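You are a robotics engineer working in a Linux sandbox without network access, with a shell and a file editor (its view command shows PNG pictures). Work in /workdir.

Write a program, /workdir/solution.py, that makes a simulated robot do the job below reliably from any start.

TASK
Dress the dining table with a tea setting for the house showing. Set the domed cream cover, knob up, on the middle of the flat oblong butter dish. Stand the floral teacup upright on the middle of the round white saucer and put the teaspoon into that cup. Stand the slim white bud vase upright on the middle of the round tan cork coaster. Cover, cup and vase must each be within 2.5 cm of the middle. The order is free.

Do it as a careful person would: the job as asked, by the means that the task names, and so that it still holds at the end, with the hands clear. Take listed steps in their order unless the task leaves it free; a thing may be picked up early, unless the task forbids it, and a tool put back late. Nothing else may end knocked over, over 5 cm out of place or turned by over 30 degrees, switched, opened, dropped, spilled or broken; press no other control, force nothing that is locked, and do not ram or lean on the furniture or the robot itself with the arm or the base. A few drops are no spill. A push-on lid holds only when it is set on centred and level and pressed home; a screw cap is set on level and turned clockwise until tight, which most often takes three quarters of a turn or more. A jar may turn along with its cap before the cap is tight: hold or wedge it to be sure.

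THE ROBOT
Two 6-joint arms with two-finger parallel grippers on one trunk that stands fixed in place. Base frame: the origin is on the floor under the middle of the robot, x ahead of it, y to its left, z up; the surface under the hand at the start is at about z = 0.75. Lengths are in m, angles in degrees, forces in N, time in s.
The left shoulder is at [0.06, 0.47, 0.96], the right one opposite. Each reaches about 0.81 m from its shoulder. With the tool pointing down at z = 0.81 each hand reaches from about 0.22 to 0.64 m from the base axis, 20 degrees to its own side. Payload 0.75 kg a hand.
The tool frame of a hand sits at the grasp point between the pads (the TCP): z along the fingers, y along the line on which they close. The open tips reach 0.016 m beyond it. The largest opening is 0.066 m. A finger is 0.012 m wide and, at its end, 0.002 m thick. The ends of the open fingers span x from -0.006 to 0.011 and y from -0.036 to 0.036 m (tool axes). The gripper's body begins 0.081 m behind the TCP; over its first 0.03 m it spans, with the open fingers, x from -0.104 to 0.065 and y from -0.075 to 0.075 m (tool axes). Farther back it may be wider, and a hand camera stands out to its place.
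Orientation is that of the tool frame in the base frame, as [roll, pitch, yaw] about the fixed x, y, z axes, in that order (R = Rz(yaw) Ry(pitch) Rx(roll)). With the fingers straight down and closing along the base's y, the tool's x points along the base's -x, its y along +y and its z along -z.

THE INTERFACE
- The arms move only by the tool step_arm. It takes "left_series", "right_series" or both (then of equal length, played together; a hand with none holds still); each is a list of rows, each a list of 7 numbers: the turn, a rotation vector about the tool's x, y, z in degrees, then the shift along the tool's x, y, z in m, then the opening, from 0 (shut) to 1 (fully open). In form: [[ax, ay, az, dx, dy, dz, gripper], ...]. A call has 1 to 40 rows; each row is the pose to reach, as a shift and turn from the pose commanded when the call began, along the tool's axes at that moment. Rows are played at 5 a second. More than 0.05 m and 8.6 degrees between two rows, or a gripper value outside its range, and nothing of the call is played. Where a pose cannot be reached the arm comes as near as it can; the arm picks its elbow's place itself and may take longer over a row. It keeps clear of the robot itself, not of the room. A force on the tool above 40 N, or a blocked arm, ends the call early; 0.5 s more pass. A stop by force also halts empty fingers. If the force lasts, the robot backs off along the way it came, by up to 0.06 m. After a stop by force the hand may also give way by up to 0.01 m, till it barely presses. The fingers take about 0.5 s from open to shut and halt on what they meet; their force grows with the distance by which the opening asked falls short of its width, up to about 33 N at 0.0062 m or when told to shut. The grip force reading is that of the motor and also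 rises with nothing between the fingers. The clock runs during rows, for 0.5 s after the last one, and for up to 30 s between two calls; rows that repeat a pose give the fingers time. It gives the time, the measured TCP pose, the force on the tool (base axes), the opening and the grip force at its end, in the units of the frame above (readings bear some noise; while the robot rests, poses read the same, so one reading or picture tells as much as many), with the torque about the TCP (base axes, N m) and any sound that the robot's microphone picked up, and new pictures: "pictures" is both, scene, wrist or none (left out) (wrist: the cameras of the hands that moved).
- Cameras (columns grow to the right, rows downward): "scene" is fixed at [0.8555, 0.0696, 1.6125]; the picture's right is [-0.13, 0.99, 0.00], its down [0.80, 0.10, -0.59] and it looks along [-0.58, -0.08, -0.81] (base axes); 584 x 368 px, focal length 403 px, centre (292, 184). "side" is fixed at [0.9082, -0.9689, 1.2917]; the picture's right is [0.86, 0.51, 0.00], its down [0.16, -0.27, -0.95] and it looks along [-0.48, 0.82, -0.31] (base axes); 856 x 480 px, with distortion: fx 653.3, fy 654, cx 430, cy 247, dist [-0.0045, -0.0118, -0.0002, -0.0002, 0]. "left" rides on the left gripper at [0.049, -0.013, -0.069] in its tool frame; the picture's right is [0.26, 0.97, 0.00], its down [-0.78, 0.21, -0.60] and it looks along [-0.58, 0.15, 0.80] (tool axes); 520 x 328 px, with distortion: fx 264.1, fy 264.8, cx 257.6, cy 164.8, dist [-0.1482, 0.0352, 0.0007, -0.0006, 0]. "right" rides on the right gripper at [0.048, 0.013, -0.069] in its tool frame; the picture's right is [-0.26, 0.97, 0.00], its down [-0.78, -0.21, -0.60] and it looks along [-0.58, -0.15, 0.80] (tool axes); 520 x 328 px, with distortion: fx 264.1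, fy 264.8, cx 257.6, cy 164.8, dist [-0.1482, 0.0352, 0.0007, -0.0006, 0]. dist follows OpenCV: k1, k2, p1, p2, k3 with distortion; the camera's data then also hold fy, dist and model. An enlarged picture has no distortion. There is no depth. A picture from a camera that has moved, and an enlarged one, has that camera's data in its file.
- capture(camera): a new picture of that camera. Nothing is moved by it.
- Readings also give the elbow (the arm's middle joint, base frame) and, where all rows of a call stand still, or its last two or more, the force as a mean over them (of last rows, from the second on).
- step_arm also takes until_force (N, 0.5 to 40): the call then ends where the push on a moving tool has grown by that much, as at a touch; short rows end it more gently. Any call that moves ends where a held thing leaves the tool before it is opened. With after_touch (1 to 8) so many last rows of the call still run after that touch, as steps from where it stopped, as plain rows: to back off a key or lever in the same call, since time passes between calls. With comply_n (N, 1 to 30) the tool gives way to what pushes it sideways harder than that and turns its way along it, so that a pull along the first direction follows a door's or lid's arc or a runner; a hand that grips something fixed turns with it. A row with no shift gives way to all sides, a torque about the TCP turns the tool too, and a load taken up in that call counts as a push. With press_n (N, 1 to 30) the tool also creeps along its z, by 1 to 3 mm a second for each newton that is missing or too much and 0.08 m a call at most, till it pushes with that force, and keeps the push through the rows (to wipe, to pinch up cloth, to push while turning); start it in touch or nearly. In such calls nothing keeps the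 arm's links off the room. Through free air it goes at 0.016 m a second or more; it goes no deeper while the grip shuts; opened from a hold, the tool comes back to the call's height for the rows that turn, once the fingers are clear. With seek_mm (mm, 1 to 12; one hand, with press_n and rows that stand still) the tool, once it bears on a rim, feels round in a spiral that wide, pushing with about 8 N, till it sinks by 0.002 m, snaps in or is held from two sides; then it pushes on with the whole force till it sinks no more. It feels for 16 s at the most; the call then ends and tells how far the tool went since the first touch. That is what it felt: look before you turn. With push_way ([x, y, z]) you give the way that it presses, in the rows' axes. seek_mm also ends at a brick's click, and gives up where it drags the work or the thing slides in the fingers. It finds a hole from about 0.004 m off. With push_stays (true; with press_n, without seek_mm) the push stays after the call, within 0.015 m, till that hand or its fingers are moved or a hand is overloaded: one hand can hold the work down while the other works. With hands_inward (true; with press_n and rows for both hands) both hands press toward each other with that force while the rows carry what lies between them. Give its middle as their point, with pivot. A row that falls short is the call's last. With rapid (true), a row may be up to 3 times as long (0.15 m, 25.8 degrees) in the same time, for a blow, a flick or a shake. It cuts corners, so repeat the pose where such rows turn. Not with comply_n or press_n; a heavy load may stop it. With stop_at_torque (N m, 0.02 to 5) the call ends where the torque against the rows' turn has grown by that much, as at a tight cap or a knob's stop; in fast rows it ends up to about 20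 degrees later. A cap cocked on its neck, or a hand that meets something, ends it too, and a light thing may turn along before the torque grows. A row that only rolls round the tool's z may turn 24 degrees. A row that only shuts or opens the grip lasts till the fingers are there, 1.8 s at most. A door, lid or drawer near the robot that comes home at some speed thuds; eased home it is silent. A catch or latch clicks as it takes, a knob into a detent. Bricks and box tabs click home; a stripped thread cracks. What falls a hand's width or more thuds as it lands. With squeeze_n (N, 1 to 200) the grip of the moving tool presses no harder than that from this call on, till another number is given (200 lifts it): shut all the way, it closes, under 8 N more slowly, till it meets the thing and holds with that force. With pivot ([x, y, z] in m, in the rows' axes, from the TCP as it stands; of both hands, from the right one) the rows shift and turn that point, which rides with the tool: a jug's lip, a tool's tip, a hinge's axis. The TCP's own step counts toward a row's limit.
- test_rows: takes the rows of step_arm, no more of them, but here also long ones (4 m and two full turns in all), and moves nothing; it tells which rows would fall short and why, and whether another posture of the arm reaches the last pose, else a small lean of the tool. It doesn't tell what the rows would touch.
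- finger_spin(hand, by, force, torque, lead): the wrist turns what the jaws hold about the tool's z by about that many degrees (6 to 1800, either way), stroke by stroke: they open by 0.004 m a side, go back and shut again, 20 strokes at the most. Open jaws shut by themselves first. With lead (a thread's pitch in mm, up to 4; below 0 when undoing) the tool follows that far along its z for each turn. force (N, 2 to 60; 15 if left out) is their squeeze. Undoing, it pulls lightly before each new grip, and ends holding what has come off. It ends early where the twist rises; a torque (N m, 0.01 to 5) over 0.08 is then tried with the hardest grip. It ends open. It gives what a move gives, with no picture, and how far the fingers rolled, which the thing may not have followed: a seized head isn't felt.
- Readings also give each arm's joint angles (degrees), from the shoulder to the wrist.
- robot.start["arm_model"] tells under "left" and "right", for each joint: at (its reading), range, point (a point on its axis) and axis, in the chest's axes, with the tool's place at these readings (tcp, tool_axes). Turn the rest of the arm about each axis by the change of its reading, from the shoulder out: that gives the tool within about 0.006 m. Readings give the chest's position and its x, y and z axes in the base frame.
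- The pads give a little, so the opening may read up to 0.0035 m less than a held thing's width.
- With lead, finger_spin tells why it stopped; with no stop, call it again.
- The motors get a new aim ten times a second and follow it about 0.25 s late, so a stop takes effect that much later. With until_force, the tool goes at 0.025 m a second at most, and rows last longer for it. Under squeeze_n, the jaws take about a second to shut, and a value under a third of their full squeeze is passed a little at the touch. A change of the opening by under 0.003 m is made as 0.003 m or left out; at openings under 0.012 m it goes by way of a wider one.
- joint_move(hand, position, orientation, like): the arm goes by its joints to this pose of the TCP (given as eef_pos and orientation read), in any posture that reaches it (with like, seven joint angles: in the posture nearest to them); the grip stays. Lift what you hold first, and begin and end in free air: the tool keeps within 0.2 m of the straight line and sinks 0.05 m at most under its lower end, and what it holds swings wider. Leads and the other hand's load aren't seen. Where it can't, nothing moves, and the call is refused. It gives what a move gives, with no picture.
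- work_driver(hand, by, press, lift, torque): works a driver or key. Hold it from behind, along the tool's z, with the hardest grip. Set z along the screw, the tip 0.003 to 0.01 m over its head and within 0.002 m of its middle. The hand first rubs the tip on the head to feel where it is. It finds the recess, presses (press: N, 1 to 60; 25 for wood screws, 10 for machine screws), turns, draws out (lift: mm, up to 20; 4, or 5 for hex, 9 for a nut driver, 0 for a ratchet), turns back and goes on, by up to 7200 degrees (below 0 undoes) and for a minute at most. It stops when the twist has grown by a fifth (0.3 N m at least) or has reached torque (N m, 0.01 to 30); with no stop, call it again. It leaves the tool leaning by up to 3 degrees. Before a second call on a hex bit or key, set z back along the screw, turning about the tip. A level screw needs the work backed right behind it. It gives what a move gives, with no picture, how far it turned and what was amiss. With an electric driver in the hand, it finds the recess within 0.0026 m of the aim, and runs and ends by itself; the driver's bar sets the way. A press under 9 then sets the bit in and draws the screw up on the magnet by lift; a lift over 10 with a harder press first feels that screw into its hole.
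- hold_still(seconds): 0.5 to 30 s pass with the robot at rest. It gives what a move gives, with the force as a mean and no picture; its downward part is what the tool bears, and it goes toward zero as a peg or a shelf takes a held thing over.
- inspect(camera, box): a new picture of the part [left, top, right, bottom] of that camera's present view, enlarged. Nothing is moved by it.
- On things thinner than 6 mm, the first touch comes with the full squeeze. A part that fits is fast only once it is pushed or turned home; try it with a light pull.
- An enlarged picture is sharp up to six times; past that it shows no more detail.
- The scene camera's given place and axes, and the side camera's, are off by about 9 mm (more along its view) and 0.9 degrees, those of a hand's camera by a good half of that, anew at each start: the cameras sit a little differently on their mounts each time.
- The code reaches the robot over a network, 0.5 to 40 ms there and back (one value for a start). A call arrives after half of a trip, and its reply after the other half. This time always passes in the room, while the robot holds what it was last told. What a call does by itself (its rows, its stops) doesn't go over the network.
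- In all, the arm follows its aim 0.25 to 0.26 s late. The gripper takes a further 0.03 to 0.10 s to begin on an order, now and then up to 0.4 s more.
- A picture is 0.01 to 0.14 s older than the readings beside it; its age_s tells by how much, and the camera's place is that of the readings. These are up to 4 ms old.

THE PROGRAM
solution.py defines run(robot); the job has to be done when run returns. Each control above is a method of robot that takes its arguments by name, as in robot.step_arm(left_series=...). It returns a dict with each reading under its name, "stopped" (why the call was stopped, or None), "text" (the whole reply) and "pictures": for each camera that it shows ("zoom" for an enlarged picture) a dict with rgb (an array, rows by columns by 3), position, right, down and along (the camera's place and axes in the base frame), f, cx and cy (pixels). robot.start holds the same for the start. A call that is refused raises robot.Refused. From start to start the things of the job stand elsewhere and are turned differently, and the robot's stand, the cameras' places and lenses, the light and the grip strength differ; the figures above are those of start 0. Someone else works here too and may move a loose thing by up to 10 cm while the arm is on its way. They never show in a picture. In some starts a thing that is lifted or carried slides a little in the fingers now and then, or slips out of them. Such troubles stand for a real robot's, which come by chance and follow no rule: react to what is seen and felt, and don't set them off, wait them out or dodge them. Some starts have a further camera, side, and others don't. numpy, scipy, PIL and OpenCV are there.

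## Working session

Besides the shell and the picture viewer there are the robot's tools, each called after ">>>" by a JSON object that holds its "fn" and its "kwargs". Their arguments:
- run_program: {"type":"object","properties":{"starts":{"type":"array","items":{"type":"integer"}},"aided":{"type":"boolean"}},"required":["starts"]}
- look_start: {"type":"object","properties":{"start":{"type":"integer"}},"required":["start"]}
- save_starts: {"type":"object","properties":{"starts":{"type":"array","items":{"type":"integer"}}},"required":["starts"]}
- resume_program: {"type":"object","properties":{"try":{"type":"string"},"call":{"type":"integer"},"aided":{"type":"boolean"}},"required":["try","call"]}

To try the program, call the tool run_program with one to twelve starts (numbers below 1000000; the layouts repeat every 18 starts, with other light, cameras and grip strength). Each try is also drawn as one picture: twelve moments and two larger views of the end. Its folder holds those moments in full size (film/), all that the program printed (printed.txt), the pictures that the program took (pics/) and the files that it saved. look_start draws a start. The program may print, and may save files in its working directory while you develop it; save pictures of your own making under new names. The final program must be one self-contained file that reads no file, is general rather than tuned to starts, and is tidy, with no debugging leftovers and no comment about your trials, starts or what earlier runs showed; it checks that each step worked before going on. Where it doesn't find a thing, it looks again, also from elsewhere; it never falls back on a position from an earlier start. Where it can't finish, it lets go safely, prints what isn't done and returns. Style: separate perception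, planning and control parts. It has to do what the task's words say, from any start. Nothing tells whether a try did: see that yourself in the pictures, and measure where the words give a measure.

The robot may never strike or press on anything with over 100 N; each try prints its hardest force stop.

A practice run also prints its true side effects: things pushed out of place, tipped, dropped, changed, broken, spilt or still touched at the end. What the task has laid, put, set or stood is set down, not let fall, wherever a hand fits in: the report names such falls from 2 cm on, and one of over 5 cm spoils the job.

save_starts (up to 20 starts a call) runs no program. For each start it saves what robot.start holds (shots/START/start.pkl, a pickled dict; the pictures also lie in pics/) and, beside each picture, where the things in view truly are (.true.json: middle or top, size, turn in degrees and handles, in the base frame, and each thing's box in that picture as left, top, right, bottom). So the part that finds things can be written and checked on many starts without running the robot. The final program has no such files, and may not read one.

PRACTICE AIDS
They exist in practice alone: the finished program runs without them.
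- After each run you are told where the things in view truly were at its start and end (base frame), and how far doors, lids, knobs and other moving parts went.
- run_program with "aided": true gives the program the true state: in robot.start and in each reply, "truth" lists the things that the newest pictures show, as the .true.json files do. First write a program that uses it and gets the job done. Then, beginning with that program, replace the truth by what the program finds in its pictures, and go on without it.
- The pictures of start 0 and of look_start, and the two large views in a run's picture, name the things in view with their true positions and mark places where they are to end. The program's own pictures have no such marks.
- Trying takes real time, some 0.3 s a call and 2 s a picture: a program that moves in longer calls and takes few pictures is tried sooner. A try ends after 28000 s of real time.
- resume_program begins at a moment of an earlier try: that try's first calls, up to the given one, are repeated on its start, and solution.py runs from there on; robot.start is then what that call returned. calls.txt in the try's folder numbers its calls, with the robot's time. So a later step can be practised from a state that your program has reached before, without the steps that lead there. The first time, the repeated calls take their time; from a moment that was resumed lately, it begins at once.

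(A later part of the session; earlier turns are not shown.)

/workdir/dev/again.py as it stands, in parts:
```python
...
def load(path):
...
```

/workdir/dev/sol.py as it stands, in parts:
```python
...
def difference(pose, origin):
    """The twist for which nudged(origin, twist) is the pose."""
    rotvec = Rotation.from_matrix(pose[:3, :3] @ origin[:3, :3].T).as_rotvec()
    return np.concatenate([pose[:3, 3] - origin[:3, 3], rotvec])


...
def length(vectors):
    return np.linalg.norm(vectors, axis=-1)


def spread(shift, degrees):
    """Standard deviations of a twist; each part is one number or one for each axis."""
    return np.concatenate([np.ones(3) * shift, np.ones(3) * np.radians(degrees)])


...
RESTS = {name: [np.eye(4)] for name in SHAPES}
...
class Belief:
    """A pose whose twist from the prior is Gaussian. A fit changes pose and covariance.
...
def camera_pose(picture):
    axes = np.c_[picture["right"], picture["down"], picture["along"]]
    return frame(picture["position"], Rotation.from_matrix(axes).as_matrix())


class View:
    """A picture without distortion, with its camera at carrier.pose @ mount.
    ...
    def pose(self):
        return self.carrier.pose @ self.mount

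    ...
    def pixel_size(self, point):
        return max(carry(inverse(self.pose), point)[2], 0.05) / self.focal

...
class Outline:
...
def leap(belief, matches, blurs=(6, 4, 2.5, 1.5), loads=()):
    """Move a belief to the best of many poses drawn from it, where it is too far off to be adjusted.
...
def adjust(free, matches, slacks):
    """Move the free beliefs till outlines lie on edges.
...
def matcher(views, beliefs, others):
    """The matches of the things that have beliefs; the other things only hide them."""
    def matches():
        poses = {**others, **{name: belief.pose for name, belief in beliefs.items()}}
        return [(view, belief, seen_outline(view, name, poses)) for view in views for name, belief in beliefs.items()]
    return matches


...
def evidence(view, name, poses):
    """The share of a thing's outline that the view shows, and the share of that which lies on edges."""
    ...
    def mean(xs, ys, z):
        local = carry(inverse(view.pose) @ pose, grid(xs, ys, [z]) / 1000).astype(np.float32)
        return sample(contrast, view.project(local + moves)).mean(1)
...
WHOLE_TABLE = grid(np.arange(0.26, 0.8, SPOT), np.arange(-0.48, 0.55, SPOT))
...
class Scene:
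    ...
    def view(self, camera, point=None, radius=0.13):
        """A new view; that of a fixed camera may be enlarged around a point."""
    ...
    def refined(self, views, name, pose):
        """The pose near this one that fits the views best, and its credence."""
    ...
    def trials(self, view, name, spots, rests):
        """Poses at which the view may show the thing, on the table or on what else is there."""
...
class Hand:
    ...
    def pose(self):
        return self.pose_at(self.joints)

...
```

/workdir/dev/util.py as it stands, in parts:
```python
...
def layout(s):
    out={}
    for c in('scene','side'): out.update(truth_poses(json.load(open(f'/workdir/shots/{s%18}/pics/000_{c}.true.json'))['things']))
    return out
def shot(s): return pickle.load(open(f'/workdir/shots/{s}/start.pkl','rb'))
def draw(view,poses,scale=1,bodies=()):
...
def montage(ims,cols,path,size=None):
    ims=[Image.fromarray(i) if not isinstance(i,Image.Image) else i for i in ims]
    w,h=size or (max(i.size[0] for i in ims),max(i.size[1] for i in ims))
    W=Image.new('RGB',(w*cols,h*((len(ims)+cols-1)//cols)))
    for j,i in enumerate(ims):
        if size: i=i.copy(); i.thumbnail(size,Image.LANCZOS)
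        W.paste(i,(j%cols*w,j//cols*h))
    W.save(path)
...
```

```bash
cd /workdir && grep -B7 -A5 "STOPPED" runs/021_start114/log.txt | cut -c1-330 | grep -v corr; for s in 117 121; do grep "find" runs/021_start$s/log.txt | cut -c1-80 | head -14; done; cat dev/x_drop.py
```

```text
[19 60s] MOVED cover [0.619, 0.186, 0.787] -> [0.613, 0.188, 0.789] yaw 90.0 90.0 tilt 1
[20 62s] MOVED cover [0.613, 0.188, 0.789] -> [0.619, 0.186, 0.806] yaw 90.0 90.0 tilt 1
[20 62s] reach miss [ 0.1  0.2  6.2 -0.3 -0.7  0.2] cpu 0.0
[22 62s] LOOK 5 dis:98/99 sau:98/83 vas:93/- cup:86/- coa:93/- spo:70/- cov:99/95
[22 62s]     err [-5.2  6.   0. ] cov[ 0.  -1.4  0.7]t1
[22 62s] safest_path heights 3 3 3 3 4 4 5 5 5 5 5 6 7 8 10 10 10 10 10 8 cpu 0.5
[23 68s] STOPPED stopped in row 19 (left hand): the force on the tool passed its limit at 40 N (the readings are from after the stop); the commanded pose is now the measured one | time: 67.8 left_eef_pos: [0.5377, 0.0146, 0.867] left_orientation: [-179.2, 28.4, 155.6] left_ft_force: [-13.0, 13.9, -3.0] left_ft_torque: [0.35, 0.2
[23 68s] SETBACK in bring the left arm stopped: stopped in row 19 (left hand): the force on the tool passed its limit at 40 N (the readings are from after the stop); the commanded pose is now the measured one
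[24 70s] shut width 22.0 z 866.5 tips 98.6 sag [0.  0.8 0.  0.  0.  0. ] cpu 0.0
[26 70s] LOOK 6 dis:98/97 sau:99/- vas:94/91 cup:83/- coa:93/- spo:71/- cov:91/92
[26 70s]     err [-4.6  6.   0. ] cov[ 0.2 -0.9  1.8]t2
[5 9s] find dish spots 45 -> [325. 311. 750.] 0.66 cpu 1.9
[5 9s] find saucer spots 45 -> [424. -21. 750.] 0.85 cpu 0.3
[5 9s] find cover spots 45 -> [587. -32. 750.] 0.65 cpu 2.0
[5 9s] find vase spots 45 -> [ 676. -226.  750.] 0.36 cpu 0.4
[6 9s] find cup spots 45 -> [391. 160. 750.] 0.75 cpu 2.7
[6 9s] find coaster spots 45 -> [ 584. -104.  750.] 0.45 cpu 0.4
[6 9s] find dish spots 4 -> [350. 315. 750.] 0.42 cpu 1.6
[6 9s] find dish spots 45 -> [598. -43. 750.] 0.63 cpu 6.1
[7 9s] find dish spots 4 -> [ 364. -236.  750.] 0.31 cpu 0.6
[8 9s] find dish spots 4 -> [356. 131. 750.] 0.38 cpu 0.6
[9 9s] find dish spots 4 -> [ 364. -238.  750.] 0.29 cpu 0.6
[10 9s] find dish spots 4 -> [351. 314. 750.] 0.45 cpu 0.6
[11 9s] find dish spots 4 -> [598. -44. 750.] 0.70 cpu 0.6
[12 9s] find dish spots 4 -> [596.  -1. 750.] 0.47 cpu 0.6
[5 9s] find dish spots 45 -> [578. -35. 750.] 0.97 cpu 1.3
[5 9s] find saucer spots 45 -> [424.   9. 750.] 0.97 cpu 0.3
[5 9s] find cover spots 45 -> [633. 287. 750.] 0.98 cpu 1.5
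[5 9s] find vase spots 45 -> [ 535. -304.  750.] 0.88 cpu 0.3
[6 9s] find cup spots 45 -> [327. 150. 750.] 0.87 cpu 2.1
[6 9s] find coaster spots 45 -> [ 426. -267.  750.] 0.93 cpu 0.3
[9 9s] find spoon spots 45 -> [ 320. -211.  750.] 0.60 cpu 22.1
[12 9s] find spoon spots 4 -> [ 320. -211.  750.] 0.63 cpu 3.1
[14 9s] find spoon spots 4 -> [364. 240. 765.] 0.46 cpu 2.5
[15 9s] find spoon spots 4 -> None 0.00 cpu 2.2
[18 9s] find spoon spots 4 -> [373. 327. 750.] 0.50 cpu 2.6
[19 9s] find spoon spots 4 -> None 0.00 cpu 2.3
[21 9s] find spoon spots 4 -> [558. 225. 750.] 0.48 cpu 2.6
[22 9s] find spoon spots 4 -> None 0.00 cpu 2.4
# ---------------------------------------------------------------- own drops, to practise recovery (dev only)
_DROPS={'spoon':4,'vase':1,'cup':0,'cover':0}; _D={'left':None}; ROUNDS=26
_picked=Scene.picked_up
def _pu(self,hand,name):
    _picked(self,hand,name)
    if 'rng' not in _D: _D['rng']=np.random.default_rng(int(abs(hand.pose[0,3])*1e7))
    _D['left']=int(_D['rng'].integers(9,24)) if _DROPS[name] else None
Scene.picked_up=_pu
_play0=Hand._play
def _pl(self,aims,**o):
    if not self.held or o or _D['left'] is None: return _play0(self,aims,**o)
    if _D['left']>=len(aims): _D['left']-=len(aims); return _play0(self,aims,**o)
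    k=max(1,_D['left']); _D['left']=None; _DROPS[self.held]-=1
    if self.held=='vase':
        _play0(self,aims[:k]); held,self.held=self.held,None; T=self.pose@self.grip; a=_D['rng'].uniform(0,6.3)
        G=nudged(T,[0,0,0,0.5*np.cos(a),0.5*np.sin(a),0]); G=shifted(G,(TABLE_Z+0.004-lowest('vase',G))*UP)
        self.go(line(self.pose,G@inverse(self.grip)),0.5); self.held=held; aims=[self.joints+self.sag]*3; k=1
    aims=list(aims[:k+2]); tools=[self.arm.tool(a) for a in aims]; tools+=[tools[-1]]*2; steps=[inverse(self.command)@t for t in tools]
    rows=[[*Rotation.from_matrix(s[:3,:3]).as_rotvec(degrees=True),*s[:3,3],(0.0 if i<k else OPENINGS[self.held]/FULL_OPENING)] for i,s in enumerate(steps)]
    reply=self.robot.step_arm(**{self.side+'_series':np.array(rows[-40:]).tolist()}); self._read(reply); self.command=tools[-1]
    _S['busy']=[]; _p('DROPPED',self.held,'from',round(lowest(self.held,self.pose@self.grip)-TABLE_Z,3),(self.pose@self.grip)[:3,3]*1e3)
    raise Setback('own drop of the '+self.held)
Hand._play=_pl
def _sh(self):
    if self.held and _D['left'] is None and self.width>OPENINGS[self.held]-0.004: self.width=0.0; self.opening=OPENINGS[self.held]; return
    _shut0(self)
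_shut0=Hand.shut; Hand.shut=_sh
```

```bash
cd /workdir && export OMP_NUM_THREADS=1 && grep "find\|LOOK [12] " runs/021_start117/log.txt | cut -c1-160 | sed -n '15,40p' | awk '$NF!="" && ($(NF-2)>0.55 || /LOOK/)'; cat > /tmp/q.py <<'E'
import sys; sys.path.insert(0,'/workdir/dev')
from again import *
sc,d,args=load('/workdir/runs/021_start117/state01.pkl'); v=sc.view('scene'); sc.overview=v; tr=layout(117)
for n in ('dish','saucer','cover','vase','cup','coaster'):
    p,c=sc.refined([v],n,tr[n]); print(n,(p[:3,3]-tr[n][:3,3])*1e3,round(c,2),[((x[:2,3]-tr[n][:2,3])*1e3).round().tolist() for x in sc.trials(v,n,WHOLE_TABLE,RESTS[n][:1])])
print(v.pixel_size(tr['dish'][:3,3]))
montage([draw(v,{}),draw(v,tr)],2,'/tmp/m.png')
E
python3 /tmp/q.py
```

```text
dish [-10.1  -8.1   0. ] 0.67 [[-10.0, -10.0], [-268.0, 352.0], [95.0, 184.0], [55.0, 187.0]]
saucer [-1.2 -0.   0. ] 0.44 [[-16.0, -8.0], [-110.0, 167.0], [225.0, 148.0], [136.0, -8.0]]
cover [-8.5 -3.   0. ] 0.66 [[-13.0, -3.0], [-117.0, -162.0], [-52.0, -2.0], [-120.0, -203.0]]
vase [ 1.1  1.7 -0. ] 0.21 [[-40.0, 7.0], [91.0, -33.0], [91.0, 267.0], [-18.0, 29.0]]
cup [-20.6  -3.3   0. ] 0.72 [[-24.0, -3.0], [-24.0, -3.0], [-24.0, -3.0], [-24.0, -3.0]]
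coaster [-7.9 -5.2  0. ] 0.26 [[-135.0, 415.0], [-10.0, 215.0], [140.0, 235.0], [141.0, 131.0]]
0.001820587850303677
```

View /tmp/m.png

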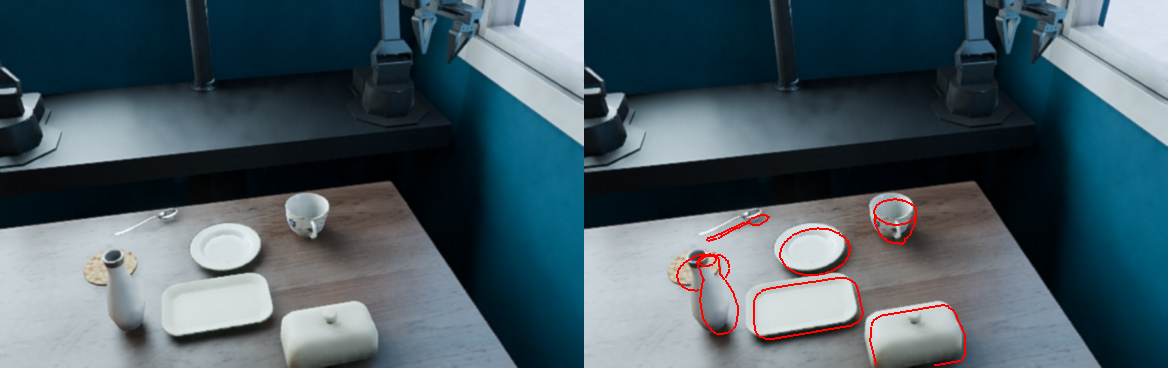

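```bash
cd /workdir && export OMP_NUM_THREADS=1 && cat > /tmp/q.py <<'E'
import sys; sys.path.insert(0,'/workdir/dev')
from again import *
R={}
for s in sorted(map(int,os.listdir('/workdir/shots'))):
    st=shot(s); P=layout(s)
    for cam,p in st['pictures'].items():
        if cam not in('scene','side'): continue
        v=View(p,Belief(camera_pose(p),spread(0.02,1.0))); m=matcher([v],{n:Belief(x) for n,x in P.items()},P)
        leap(v.carrier,m); adjust([v.carrier],m,(3,3,2,2,1.5,1.5))
        e=difference(v.carrier.pose,v.carrier.prior); A=v.carrier.prior[:3,:3]
        R[s,cam]=np.r_[e[:3]@A*1e3,np.degrees(e[3:]@A),100*np.mean([evidence(v,n,P)[1] for n in ('dish','saucer','cover')]),length(v.pose[:3,3]-P['dish'][:3,3])*1e3]
for cam in('scene','side'):
    X=np.array([x for k,x in R.items() if k[1]==cam]); print(cam,'rms',np.sqrt((X[:,:6]**2).mean(0)),'max',abs(X[:,:6]).max(0),'ev',np.percentile(X[:,6],(0,10,50)),'dist',np.percentile(X[:,7],(0,50,100)))
print(R[117,'scene'])
E
python3 /tmp/q.py
```

```text
scene rms [ 5.3  5.9 12.   0.5  0.5  0.5] max [12.4 17.6 34.3  1.3  1.1  1.3] ev [89.  95.  96.8] dist [ 784.2  976.4 1415.1]
side rms [3.3 3.9 5.1 0.3 0.3 0.3] max [ 6.5  9.5 10.4  0.8  0.7  0.9] ev [75.6 85.3 92.5] dist [ 711.5  905.1 1381.9]
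[  9.1   3.3  23.7  -0.6  -0.    0.1  95.9 934.8]
```

```bash
cd /workdir && ls && wc -l src/*.py && cat src/00_head.py src/10_shapes.py
```

```text
dev
pics
runs
shots
solution.py
src
start0
  110 src/00_head.py
  187 src/10_shapes.py
  409 src/20_perception.py
  384 src/25_scene.py
   56 src/30_kinematics.py
  413 src/35_planning.py
  151 src/40_control.py
  171 src/50_task.py
 1881 total
"""Lay a tea setting: cover on the butter dish, cup on the saucer, spoon in the cup, vase on the coaster.

Perception  fits the outlines of simple solid models to the edges in the pictures. The same fit
            gives the poses of the things, of the fixed cameras and of the hands, whose readings
            are some degrees off.
Planning    chooses hand, grasp and path from the arms' kinematics and the room that is free, with
            a stop on the table where no single hand reaches both ends.
Control     steers the soft arms by their readings, corrected by what the hand cameras see.
The task    looks before each step, checks it afterwards and repeats what did not work.
"""
import itertools

import cv2
import numpy as np
from scipy.spatial import ConvexHull
from scipy.spatial.transform import Rotation

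TABLE_Z = 0.75
HANDS = ("left", "right")
UP = np.array([0.0, 0.0, 1.0])


# ======================================================================================
# Geometry
# ======================================================================================

def frame(position=(0, 0, 0), rotation=None):
    pose = np.eye(4)
    pose[:3, 3] = position
    if rotation is not None:
        pose[:3, :3] = rotation
    return pose


def turn(axes, degrees):
    """Rotation matrix of turns about the fixed axes, in the order given."""
    return Rotation.from_euler(axes, degrees, degrees=True).as_matrix()


def standing(x, y, yaw=0.0, z=TABLE_Z):
    return frame((x, y, z), turn("z", yaw))


def inverse(pose):
    return frame(-pose[:3, :3].T @ pose[:3, 3], pose[:3, :3].T)


def carry(pose, points):
    return np.asarray(points) @ pose[:3, :3].T + pose[:3, 3]


def shifted(pose, shift):
    return frame(pose[:3, 3] + shift, pose[:3, :3])


def nudged(pose, twist):
    """The pose after a shift and a turn about its own origin, both in base axes."""
    return frame(pose[:3, 3] + twist[:3], cv2.Rodrigues(np.asarray(twist[3:], float))[0] @ pose[:3, :3])


def difference(pose, origin):
    """The twist for which nudged(origin, twist) is the pose."""
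    rotvec = Rotation.from_matrix(pose[:3, :3] @ origin[:3, :3].T).as_rotvec()
    return np.concatenate([pose[:3, 3] - origin[:3, 3], rotvec])


def line(start, end, extra_turns=0):
    """Poses along the straight way after start up to end; what is upright at both stays upright."""
    spin = np.radians(yaw_of(end @ inverse(start))) + 2 * np.pi * extra_turns
    rest = difference(nudged(end, [0, 0, 0, 0, 0, -spin]), start)
    count = int(max(length(rest[:3]) / 0.015, (length(rest[3:]) + abs(spin)) / 0.1)) + 1
    return [nudged(nudged(start, share * rest), [0, 0, 0, 0, 0, share * spin])
            for share in np.arange(1, count + 1) / count]


def yaw_of(pose):
    return np.degrees(np.arctan2(pose[1, 0], pose[0, 0]))


def tilt_of(pose):
    return np.degrees(np.arccos(np.clip(pose[2, 2], -1, 1)))


def wrapped(angle, period=360.0):
    return (angle + period / 2) % period - period / 2


def length(vectors):
    return np.linalg.norm(vectors, axis=-1)


def spread(shift, degrees):
    """Standard deviations of a twist; each part is one number or one for each axis."""
    return np.concatenate([np.ones(3) * shift, np.ones(3) * np.radians(degrees)])


def inset(points, corners):
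    """How far the points lie inside the convex hull of the corners, seen from above."""
    sides = ConvexHull(corners[:, :2]).equations
    return -(points[..., :2] @ sides[:, :2].T + sides[:, 2]).max(-1)


def grid(*ranges):
    return np.array(list(itertools.product(*ranges)), float)


def around(reach, step):
    """Evenly spaced numbers from -reach to reach, with zero among them."""
    count = int(round(reach / step))
    return np.arange(-count, count + 1) * step
# ======================================================================================
# Models of the things and of the robot (sizes in mm)
# ======================================================================================

class Solid:
    """The convex hull of some points."""

    def __init__(self, millimetres):
        hull = ConvexHull(np.asarray(millimetres, float) / 1000)
        self.corners = hull.points[hull.vertices]
        self.planes = np.unique(hull.equations.round(5), axis=0)
        self.centre = (self.corners.min(0) + self.corners.max(0)) / 2
        self.radius = length(self.corners - self.centre).max()
        self.edges = hull.points[hull.simplices[:, [0, 1, 1, 2, 2, 0]].reshape(-1, 2)]

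    def gap(self, points, limit=0.05):
        """The least distance to the points, up to the limit; negative if one is inside."""
        near = points[length(points - self.centre) < self.radius + limit]
        if not len(near):
            return limit
        return min(limit, (near @ self.planes[:, :3].T + self.planes[:, 3]).max(1).min())

    def hides(self, eye, points, margin):
        """For each point, whether the solid, grown by the margin, lies between it and the eye."""
        rays, hidden = points - eye, np.zeros(len(points), bool)
        near = length(np.cross(rays, self.centre - eye)) < (self.radius + margin) * length(rays)
        if near.any():
            outside = self.planes[:, :3] @ eye + self.planes[:, 3] - margin
            slope = rays[near] @ self.planes[:, :3].T
            crossing = -outside / np.where(abs(slope) < 1e-9, 1e-9, slope)
            enter = np.where(slope < 0, crossing, 0).max(1)
            hidden[near] = enter < np.where(slope < 0, 1, np.minimum(crossing, 1)).min(1)
        return hidden


class Vessel(Solid):
    """A round solid that is open at the top."""

    def hides(self, eye, points, margin):
        height, mouth = self.corners[:, 2].max(), length(self.corners[:, :2]).max()
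        share = (eye[2] - height) / np.maximum(eye[2] - points[:, 2:], 1e-6)
        through = length((eye + share * (points - eye))[:, :2]) < mouth - 2 * margin
        return super().hides(eye, points, margin) & ~(through & (length(points[:, :2]) < mouth))


def ring(z, half_x, half_y=None, corner=None):
    """A circle, or a rectangle with round corners, at height z."""
    half_y = half_x if half_y is None else half_y
    corner = half_y if corner is None else corner
    arcs = []
    for quarter, signs in enumerate([(1, 1), (-1, 1), (-1, -1), (1, -1)]):
        angles = np.radians(90 * quarter + np.linspace(0, 90, 9))
        middle = np.multiply(signs, (half_x - corner, half_y - corner))
        arcs.append(middle + corner * np.c_[np.cos(angles), np.sin(angles)])
    return np.c_[np.vstack(arcs), np.full(36, z)]


def loft(*rings, kind=Solid):
    return kind(np.vstack([ring(*sizes) for sizes in rings]))


def chain(sections):
    """The solids between each cross-section and the next."""
    return [Solid(np.vstack(pair)) for pair in zip(sections, sections[1:])]


def box(xs, ys, zs):
    return Solid(grid(xs, ys, zs))


class Shape:
    """Convex solids that make up a thing; its origin is the middle of its foot.

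    rims:   rings that show as edges from above: the mouth, and a dark floor that is seen through it.
    period: the turn about z after which it looks the same; 0 if it is round.
    tone:   "white", "tan" or "dark or shiny".
    weight: its centre of mass.
    """

    def __init__(self, solids, rims=(), period=360, tone="white", weight=(0, 0, 0)):
        self.solids, self.period, self.tone, self.weight = solids, period, tone, np.divide(weight, 1000)
        self.rims = [points / 1000 for points in rims]
        self.corners = np.vstack([solid.corners for solid in solids])
        self.height = self.corners[:, 2].max()
        self.radius = length(self.corners[:, :2]).max()
        self.inner = abs(self.corners[:, 1]).max()
        self.middle = (self.corners.min(0) + self.corners.max(0)) / 2 * (1, 1, 0)
        self.flat = self.height < 0.02
        edges = np.vstack([solid.edges for solid in solids])
        points = np.vstack([edges[:, 0] + t * (edges[:, 1] - edges[:, 0]) for t in np.linspace(0, 1, 20)])
        self.skin = points[np.unique(np.round(points / 0.007), axis=0, return_index=True)[1]]


def cup_shape():
    ball = grid(*[(-1, 0, 1)] * 3)
    ball *= 3.4 / np.maximum(length(ball), 1)[:, None]
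    handle = [(42, 55), (57.6, 58.3), (65.3, 53.7), (68, 41.6), (53.4, 25), (36, 19.7)]
    body = [loft((0, 23.2), (7, 23.2)), loft((7, 23.2), (15, 34.6), (38.3, 42.2), (66, 44.3), kind=Vessel)]
    return Shape(body + chain([ball + (x, 0, z) for x, z in handle]), [ring(66, 44.3), ring(4, 19.5)],
                 weight=(4, 0, 30))


def spoon_shape():
    """The bowl is at +x."""
    stem = [(-70, 1.8, 1.8), (-66, 3.7, 1.3), (-50, 4.2, 0.7), (-20, 2.6, 6.1), (18, 1.6, 12.5), (26, 2.4, 11.5)]
    sections = [grid([x], (-half, half), (z - 1.1, z + 1.1)) for x, half, z in stem]
    cos, sin = np.cos(np.radians(np.arange(0, 360, 15))), np.sin(np.radians(np.arange(0, 360, 15)))
    bowl = [np.c_[47 + 23 * size * cos, 13.9 * size * sin * (1 - 0.07 * cos), np.full(24, z)]
            for size, z in ((1, 9.5), (0.7, 3.8), (0.3, 0))]
    return Shape(chain(sections) + [Solid(np.vstack(bowl))], tone="dark or shiny", weight=(22, 0, 7))


# In the order of the search: a thing with a plain outline comes after those that may be mistaken for it.
SHAPES = {
    "dish": Shape([loft((13, 94.7, 59, 30.5), (15, 94.7, 59, 30.5))], period=180),
    "saucer": Shape([loft((12.3, 71.4), (15.6, 69))], period=0),
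    "cover": Shape([loft((0, 75, 43, 17), (39.5, 72.8, 40.6, 17), (52.5, 63.7, 33, 13)),
                    loft((52, 6), (62, 5.5)),
                    loft((62, 5.5), (66, 11.5), (72, 10.5), (74.5, 6))], period=180, weight=(0, 0, 32)),
    "vase": Shape([loft((0, 22.3), (30, 30), (70, 27), (115, 13.6)),
                   loft((115, 13.6), (149, 16.5), (150, 15.5))], [ring(150, 12.8)], period=0, weight=(0, 0, 58)),
    "cup": cup_shape(),
    "coaster": Shape([loft((0, 49.6), (5, 49.6), (6, 47.7))], period=0, tone="tan"),
    "spoon": spoon_shape(),
}

FLOORS = {"dish": 0.006, "saucer": 0.005, "coaster": 0.006}       # the heights at which they bear a thing
BRIMS = {"dish": 0.013, "saucer": 0.036, "coaster": 0.001}        # the widths of the slopes around these floors
BASES = {"cover": "dish", "cup": "saucer", "spoon": "cup", "vase": "coaster"}
SPOON_BOWL, SPOON_TIP = np.array([0.047, 0, 0.005]), np.array([0.070, 0, 0.009])

# The ways in which a thing can rest on the table, the proper one first.
RESTS = {name: [np.eye(4)] for name in SHAPES}
RESTS["vase"].append(frame((-0.06, 0, 0.032), turn("y", 94)))
RESTS["spoon"].append(frame((0, 0, 0.015), turn("xy", (180, 4.3))))

FULL_OPENING = 0.066
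PAD_X = 0.003            # the middle of the pads, along the tool's x
TIP_Z = 0.016            # the ends of the fingers, along the tool's z
FINGER_TIP = Shape(chain([grid((-1.9, 7.9), (0, 2.3), [16]), grid((-20, 18), (5, 23.8), [-34])]),
                   tone="dark or shiny")
FINGER = FINGER_TIP.solids + chain([grid((-20, 18), (5, 23.8), [-34]), grid((-31, 29), (5, 31), [-54]),
                                    grid((-22, 22), (0, 31), [-81])])
HAND_BODY = [box((-32, 32), (-75, 75), (-81, -114)),
             box((-36, 30), (-27, 27), (-114, -215)),
             box((-112, -36), (-24, 24), (-98, -158))]
HAND_CAMERA = box((32, 66), (-27, 27), (-64, -100))
ARM_LINK = box((-20, 325), (-35, 35), (-35, 35))


def spoon_in_cup(azimuth, roll, leaning=False):
    """The spoon in the cup's frame: just over floor and rim as it is let go, or leaning on them."""
    slope, height = (49, 0.007) if leaning else (45, 0.011)
    rotation = turn("xyz", (roll, slope, azimuth))
    return frame(turn("z", azimuth) @ (0.017, 0, height) - rotation @ SPOON_TIP, rotation)


def finger_poses(opening):
    """The two fingers in the tool frame."""
    return [frame((0, side * opening / 2, 0), np.diag([1.0, side, 1.0])) for side in (1, -1)]


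def fingers(tool, opening):
    """The fingers as bodies, which are pairs of a solid and its pose."""
    return [(solid, tool @ pose) for pose in finger_poses(opening) for solid in FINGER]


def gripper(tool, opening):
    return fingers(tool, opening) + [(solid, tool) for solid in HAND_BODY + [HAND_CAMERA]]


def bodies_of(name, pose):
    return [(solid, pose) for solid in SHAPES[name].solids]


def lowest(name, pose):
    return carry(pose, SHAPES[name].corners)[:, 2].min()


def floor_under(points, poses, margin=0.0):
    """The height of the table, or of a flat thing on it that is grown by the margin, under each point."""
    heights = np.full(len(points), TABLE_Z)
    for name in FLOORS:
        if name in poses and length(points[:, :2] - poses[name][:2, 3]).min() < SHAPES[name].radius + margin:
            depth = inset(points, carry(poses[name], SHAPES[name].corners))
            heights += (depth > -margin) * np.interp(depth, (0, BRIMS[name]), (SHAPES[name].height, FLOORS[name]))
    return heights
```

```bash
cd /workdir && cat src/25_scene.py
```

```text
# ======================================================================================
# Perception: the scene
# ======================================================================================

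SURE, LIKELY = 0.72, 0.6                   # shares of an outline that lie on edges
WHOLE_TABLE = grid(np.arange(0.26, 0.8, SPOT), np.arange(-0.48, 0.55, SPOT))
SLOPES = grid(around(0.3, 0.02), around(0.3, 0.02))
IN_GRIP = spread((0.004, 0.002, 0.004), (5, 7, 4))     # how far a held thing may have slid, in tool axes


def spots_near(pose):
    return pose[:2, 3] + grid((-SPOT / 2, SPOT / 2), (-SPOT / 2, SPOT / 2))


def apart(pose, other):
    return length(pose[:2, 3] - other[:2, 3])


def rest_of(name, pose):
    """The pose as it would be on the bare table, if it is near one of the ways in which the thing rests."""
    for rest in RESTS[name]:
        place = pose @ inverse(rest)
        if tilt_of(place) < 25:
            return standing(*place[:2, 3], yaw_of(place)) @ rest
    return pose


def settled(name, pose, poses):
    """The pose in which a thing comes to rest from this one, tipped by the flat things that it lies on."""
    if name == "spoon" and in_cup(pose, poses):
        return pose
    shape, pose = SHAPES[name], rest_of(name, pose)
    if name in FLOORS:
        return pose
    points, centre = carry(pose, np.vstack([shape.corners, shape.skin])), carry(pose, shape.weight)
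    points = points[points[:, 2] < points[:, 2].min() + 0.025]
    floors = floor_under(points, poses)
    slopes = SLOPES if floors.max() > TABLE_Z else np.zeros((1, 2))
    drops = (points[:, 2] - floors + slopes @ (points - centre)[:, :2].T).min(1)
    best = (drops - 0.002 * length(slopes)).argmax()
    tipped = nudged(frame(centre), [0, 0, -drops[best], slopes[best, 1], -slopes[best, 0], 0])
    return tipped @ frame(-centre) @ pose


def angle_between(pose, other):
    return np.degrees(length(difference(pose, other)[3:]))


def resting_belief(name, pose, poses, shift, yaw):
    """A thing that stands on the bare table is level; one on a flat thing less so, any other even less."""
    if name == "spoon" and in_cup(pose, poses):
        return Belief(pose, spread(0.004, 5))
    propped = name not in FLOORS and any(
        base in poses and apart(pose, poses[base]) < SHAPES[base].radius + SHAPES[name].inner for base in FLOORS)
    height, tilt = (0.0015, 3) if tilt_of(pose) > 1 else (0.001, 1.5) if propped else (1e-4, 0.01)
    return Belief(pose, spread((shift, shift, height), (tilt, tilt, yaw)))


def levelled(name, pose, poses):
    """A thing that seems to lie nearly as it should is taken to do so."""
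    expected = settled(name, pose, poses)
    return expected if angle_between(pose, expected) < 4 else pose


def held_belief(tool, grip, doubt):
    """A held thing slides and turns about the fingers."""
    pose, axes = tool @ grip, tool[:3, :3]
    lever = np.cross(axes.T, pose[:3, 3] - tool[:3, 3]).T
    to_twist = np.block([[axes, lever], [np.zeros((3, 3)), axes]])
    return Belief(pose, to_twist @ np.diag(doubt ** 2) @ to_twist.T)


def in_cup(spoon, poses):
    """Whether the spoon's bowl is down in the cup."""
    if "cup" not in poses:
        return False
    x, y, z = carry(inverse(poses["cup"]) @ spoon, SPOON_BOWL)
    return np.hypot(x, y) < 0.035 and z < 0.05 and spoon[2, 0] < -0.3


def riders(name, poses):
    """What goes along when this thing is moved, with its pose in the thing's frame."""
    if name == "cup" and "spoon" in poses and in_cup(poses["spoon"], poses):
        return {"spoon": inverse(poses["cup"]) @ poses["spoon"]}
    return {}


def placed(name, pose, carried):
    return {name: pose, **{rider: pose @ offset for rider, offset in carried.items()}}


def overlaps(name, pose, others):
    """Whether the thing would stand where another of its kind, flat or tall, does."""
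    return any(SHAPES[other].flat == SHAPES[name].flat and "spoon" not in (name, other) and
               apart(pose, others[other]) < 0.9 * (SHAPES[name].inner + SHAPES[other].inner) for other in others)


class Scene:
    """Where the things rest, and what the cameras make of it."""

    def __init__(self, robot, hands):
        self.robot, self.hands, self.poses = robot, hands, {}
        self.lenses = {name: picture for name, picture in robot.start["pictures"].items() if name not in HANDS}
        self.fixed = {name: Belief(camera_pose(picture), spread(0.012, 1.0)) for name, picture in self.lenses.items()}
        self.table_points = np.zeros((0, 2))
        self.last_seen, self.dropped, self.carried, self.handled = {}, {}, {}, set()
        self.overview = self.before_spoon = None          # the scene camera's last survey; that before the spoon left
        self.unseen = {}                                  # things that have gone missing since the last survey
        self.refuted = {name: [] for name in SHAPES}      # poses at which a close look did not find the thing

    # ---- pictures

    def view(self, camera, point=None, radius=0.13):
        """A new view; that of a fixed camera may be enlarged around a point."""
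        if camera in self.hands:
            hand = self.hands[camera]
            view = View(self.robot.capture(camera=camera)["pictures"][camera], hand.belief(), hand.mount)
            view.screened(fingers(hand.pose, hand.width), 0.001)
        else:
            view = View(self._picture(camera, point, radius), self.fixed[camera])
        view.camera = camera
        return view.screened([body for side, hand in self.hands.items() if side != camera
                              for body in hand.bodies()], 0.004)

    def _picture(self, camera, point, radius):
        lens = self.lenses[camera]
        if point is not None:
            local, size = carry(inverse(self.fixed[camera].pose), point), np.array(lens["rgb"].shape[1::-1])
            middle = (lens["cx"], lens["cy"]) + lens["f"] * local[:2] / local[2]
            half = size / size[1] * min(lens["f"] * radius / abs(local[2]), size[1] / 2 - 1)
            middle = np.clip(middle, half, size - half)
            box = [int(round(edge)) for edge in np.r_[middle - half, middle + half]]
            return self.robot.inspect(camera=camera, box=box)["pictures"]["zoom"]
        return self.robot.capture(camera=camera)["pictures"][camera]

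    def everything(self):
        """The poses of the resting and of the held things."""
        return {**self.poses, **{hand.held: hand.pose @ hand.grip for hand in self.hands.values() if hand.held}}

    def picked_up(self, hand, name):
        self.carried = riders(name, self.poses)
        self.handled |= {name, *self.carried}
        self.dropped.pop(name, None)
        if name == "spoon":
            self.before_spoon, self.overview.change = self.overview.image, None
        hand.held, hand.grip = name, inverse(hand.pose) @ self.poses[name]
        self.poses = {other: pose for other, pose in self.poses.items() if other not in (name, *self.carried)}

    def released(self, hand):
        self.poses.update(placed(hand.held, hand.pose @ hand.grip, self.carried))
        hand.held = None

    def refute(self, name):
        self.refuted[name].append(self.poses.pop(name, self.last_seen[name]))

    def lost(self, hand):
        self.dropped[hand.held] = hand.pose @ hand.grip
        self.last_seen.update(placed(hand.held, hand.pose @ hand.grip, self.carried))
        hand.held = None

    # ---- fitting

    def align(self, view, witnesses=()):
        """Bring a camera's belief near the truth: by the resting things, and by its hand's load in other views."""
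        view.carrier.pose, hand = view.carrier.prior, self.hands.get(view.camera)
        matches = matcher([view], {name: Belief(pose) for name, pose in self.poses.items()}, self.everything())
        if hand and hand.held:
            load = Belief(hand.pose @ hand.grip)
            witnessed = matcher(witnesses, {hand.held: load}, self.poses)
            leap(view.carrier, lambda: matches() + witnessed(), loads=[load])
        elif self.poses and np.trace(view.carrier.doubt) > 0.005 ** 2:
            leap(view.carrier, matches)
            adjust([view.carrier], matches, (3, 2, 2))

    def register(self, views, shift=0.003, grip_doubt=IN_GRIP):
        """Fit the cameras and the known things to the views together; gives the poses of the things.

        Things that are seen only from afar stay where they are, unless the shift is a wide one.
        """
        beliefs = {name: resting_belief(name, levelled(name, pose, self.poses), self.poses, shift, 3)
                   if shift > 0.01 or seen_from_close(views, name, self.poses) else Belief(pose, spread(2e-4, 0.1))
                   for name, pose in self.poses.items()}
        for view in views:
            hand = self.hands.get(view.camera)
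            if hand and hand.held:
                beliefs[hand.held] = held = held_belief(view.carrier.pose, hand.grip, grip_doubt)
                leap(held, matcher(views, {hand.held: held}, self.poses))
        carriers = list(dict.fromkeys(view.carrier for view in views))
        adjust(carriers + list(beliefs.values()), matcher(views, beliefs, self.everything()), (3, 3, 2, 2, 1.5, 1.5))
        poses = {**self.everything(), **{name: belief.pose for name, belief in beliefs.items()}}
        if "spoon" in self.poses and not in_cup(poses["spoon"], poses) and seen_from_close(views, "spoon", poses):
            poses["spoon"] = slid_lengthwise(views, "spoon", poses)
        return poses

    def fit(self, views):
        for index, view in enumerate(views):
            self.align(view, views[:index])
        return self.register(views)

    def commit(self, views, poses):
        """Keep what a fit has found."""
        self.poses = {name: poses[name] for name in self.poses}
        self.last_seen.update(self.poses)
        for camera, view in {view.camera: view for view in views}.items():
            if camera in self.fixed:
                self.fixed[camera] = Belief(view.carrier.pose, view.carrier.covariance + np.diag(spread(5e-4, 0.05) ** 2))
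                continue
            hand = self.hands[camera]
            hand.learn(view.carrier)
            if hand.held:
                hand.grip = inverse(hand.pose) @ poses[hand.held]

    # ---- finding

    def others(self, name):
        return {other: pose for other, pose in self.everything().items() if other != name}

    def credence(self, views, name, pose):
        """The support for a thing at a pose, less for what speaks against that pose."""
        others = self.others(name)
        poses = {**others, name: pose}
        shown, on_edges = support(views, name, poses)
        if shown < 0.3 or overlaps(name, pose, others):
            return 0.0
        on_edges *= tone_match(views[0], name, poses)
        if name == "spoon" and in_cup(pose, others):   # it mirrors the cup and stands out less, but it must be new
            unchanged = self.overview.change is not None and novelty(self.overview, name, poses) < 0.12
            on_edges *= 0.7 if unchanged else 1.15
        elif name == "spoon":   # thin as it is, it also fits along the edges of other things, but those are not new
            crowded = 1 - 0.2 * crowding(views[0], name, poses)
            on_edges *= np.interp(novelty(self.overview, name, poses), (0.25, 0.55), (crowded, 1.2))
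            on_edges *= max(evidence(view, name, poses)[0] for view in views) ** 0.3
        return on_edges * 0.88 ** sum(apart(pose, refuted) < 0.03 for refuted in self.refuted[name])

    def refined(self, views, name, pose):
        """The pose near this one that fits the views best, and its credence."""
        others = self.others(name)
        for slacks in ((3, 2), (2, 1.5, 1.5)):
            belief = resting_belief(name, settled(name, pose, others), others, 0.01, 15)
            adjust([belief], matcher(views, {name: belief}, others), slacks)
            pose = belief.pose
        return pose, self.credence(views, name, pose)

    def trials(self, view, name, spots, rests):
        """Poses at which the view may show the thing, on the table or on what else is there."""
        others, poses = self.others(name), []
        avoided = {other: at for other, at in others.items() if other not in FLOORS or name not in self.handled}
        for pose in [pose for rest in rests for pose in search(view, name, rest, spots, avoided)]:
            sight = view.pose[:3, 3] - pose[:3, 3]
            rise = difference(settled(name, pose, others), pose)[2]
            poses.append(shifted(pose, rise * sight / max(sight[2], 0.1)))
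        if name in self.poses and name != "spoon":   # the search passes over places that are half hidden
            belief = resting_belief(name, self.poses[name], others, 0.015, 10)
            leap(belief, matcher([view], {name: belief}, others))
            poses.append(belief.pose)
        lying = name not in self.handled or (name in self.poses and not in_cup(self.poses[name], others))
        if name == "spoon" and not lying and "cup" in others and length(spots - others["cup"][:2, 3]).min() < SPOT:
            leaning = [others["cup"] @ spoon_in_cup(azimuth, roll, leaning=True)
                       for azimuth in range(0, 360, 4) for roll in (0, 180)]
            poses.append(max(leaning, key=lambda pose: evidence(view, name, {**others, name: pose})[1]))
        return poses

    def find(self, views, name, spots, rests, judges=()):
        """The likeliest pose of a thing near the spots in the views, and its credence in them and the judges."""
        trials = [pose for view in views for pose in self.trials(view, name, spots, rests)]
        views = [*views, *judges]
        found = sorted((self.refined(views, name, pose) for pose in trials), key=lambda pair: -pair[1])
        if name == "spoon":
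            found = self._from_close(views, name, [pose for pose, credence in found if credence > 0.45])
        pose, credence = found[0] if found else (None, 0.0)
        if name == "cup" and credence > LIKELY:
            pose = self._turned_to_handle(views, pose)
        return pose, credence

    def _turned_to_handle(self, views, cup):
        """The cup's turn shows only in its handle, so try them all; in doubt it has not turned."""
        views, former = views + [self.view("scene", cup[:3, 3], 0.09)], self.last_seen.get("cup", cup)

        def score(pose):
            as_before = abs(wrapped(yaw_of(pose) - yaw_of(former))) < 15
            return support(views, "cup", {**self.everything(), "cup": pose})[1] + 0.015 * as_before
        cup = self.refined(views, "cup", cup)[0]
        return max((cup @ frame(rotation=turn("z", yaw)) for yaw in range(0, 360, 10)), key=score)

    def _from_close(self, views, name, poses):
        """Judge the poses at the first few places again, with an enlarged picture of each place."""
        found, places = [], []
        for pose in poses:
            if len(places) < 4 and all(apart(pose, place) > 0.02 for place in places):
                places.append(pose)
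                closer = views + [self.view("scene", pose[:3, 3], 0.09)]
                found += [self.refined(closer, name, near) for near in poses if apart(near, pose) <= 0.02]
                if max(credence for _, credence in found) > SURE:
                    break
        return sorted(found, key=lambda pair: -pair[1])

    def follow(self, views, watched, poses, least):
        """Search again for things that the views don't show where they were; tells whether that changed any.

        A watched thing is searched for at any doubt, another only if it has clearly gone. One that has less
        than the least support, and is not found nearby either, counts as missing.
        """
        changed = False
        for name in [name for name in SHAPES if name in self.poses and (name in watched or name != "spoon")]:
            shown, on_edges = support(views, name, poses)
            if shown > 0.35 and on_edges < (SURE if name in watched else 0.5):
                pose, better = self.find(views, name, spots_near(self.poses[name]), self.rests(name))
                if better > max(LIKELY, on_edges + 0.1, self.credence(views, name, poses[name]) + 0.1):
                    self.poses[name], changed = pose, True
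                elif on_edges < least:
                    self.unseen[name], changed = self.poses.pop(name), True
        return changed

    def rests(self, name):
        """A thing that the robot has not yet handled is expected the right way up."""
        return RESTS[name] if name in self.handled else RESTS[name][:1]

    def look(self, hand, subject, point=None):
        """Look with a hand's camera and the scene camera; tells whether the subject is where it is believed."""
        views = [self.view("scene", point), self.view(hand.side)]
        poses = self.fit(views)
        if self.follow(views, [BASES[subject] if hand.held else subject], poses, 0.4):
            poses = self.fit(views)
        if hand.held and any(shown > 0.15 and on_edges < SURE
                             for shown, on_edges in (evidence(view, subject, poses) for view in views)):
            before = support(views, subject, poses)[1]
            poses = self.register(views, grip_doubt=3 * IN_GRIP)
            if support(views, subject, poses)[1] < before + 0.03:
                poses = self.register(views)
        shown, on_edges = support(views, subject, poses) if subject in poses else (0, 0)
        seen = shown > 0.1 and on_edges > 0.5
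        if seen or not hand.held:
            self.commit(views, poses)
        else:   # the fit is not to be trusted; the next one searches more widely
            hand.forget(2)
        return seen

    def survey(self):
        """With the hands out of the way, check every thing and search for those that are missing."""
        known, self.overview, views = set(self.poses), self.view("scene"), []
        if self.before_spoon is not None:
            self.overview.change = self.overview.contrast_with(self.before_spoon)
        for view in (self.overview, self.view("left"), self.view("right")):
            views.append(view)
            self.align(view)
            if not self.poses:   # landmarks for the hand cameras
                for name in [name for name in SHAPES if name != "spoon"]:
                    self.recover(views, name, thorough=False)
            self.poses = self.register(views, 0.02)
        self.follow(views, known, self.poses, 0.5)
        if "side" in self.fixed and known and len(self.poses) < len(SHAPES):
            views.append(self.view("side"))
            self.align(views[-1])
        for name in SHAPES:
            if name not in self.poses or (name not in known and self.credence(views, name, self.poses[name]) < SURE):
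                self.recover(views, name, thorough=True)
        self.commit(views, self.register(views, 0.02))
        self.unseen = {}
        footprints = [carry(pose, 0.8 * SHAPES[name].corners)[:, :2] for name, pose in self.poses.items()]
        self.table_points = np.vstack([self.table_points] + footprints)

    def recover(self, views, name, thorough):
        """Search for a thing: near where it was, then anywhere and, if thorough, in enlarged pictures of all."""
        def enlarged(place, rests):
            tile = self.view("scene", (*place[:2, 3], TABLE_Z), 0.17)
            return self.find([tile], name, spots_near(place), rests, views)

        def searches():
            if name in self.poses:
                yield self.refined(views, name, self.poses.pop(name))
            if name in self.last_seen:
                yield self.find(views, name, spots_near(self.last_seen[name]), RESTS[name])
                yield enlarged(self.last_seen[name], RESTS[name])
            yield self.find(views[:3], name, WHOLE_TABLE, self.rests(name), views[3:])
            if thorough and best[1] < (SURE + LIKELY) / 2:
                for x, y in grid((0.33, 0.57), (-0.12, 0.12, -0.36, 0.36)):
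                    yield enlarged(standing(x, y), RESTS[name])
        best = (None, 0.0)
        for found in searches():
            best = max(best, found, key=lambda pair: pair[1])
            if best[1] > SURE:
                break
        if best[1] > LIKELY:
            self.poses[name] = best[0]
```

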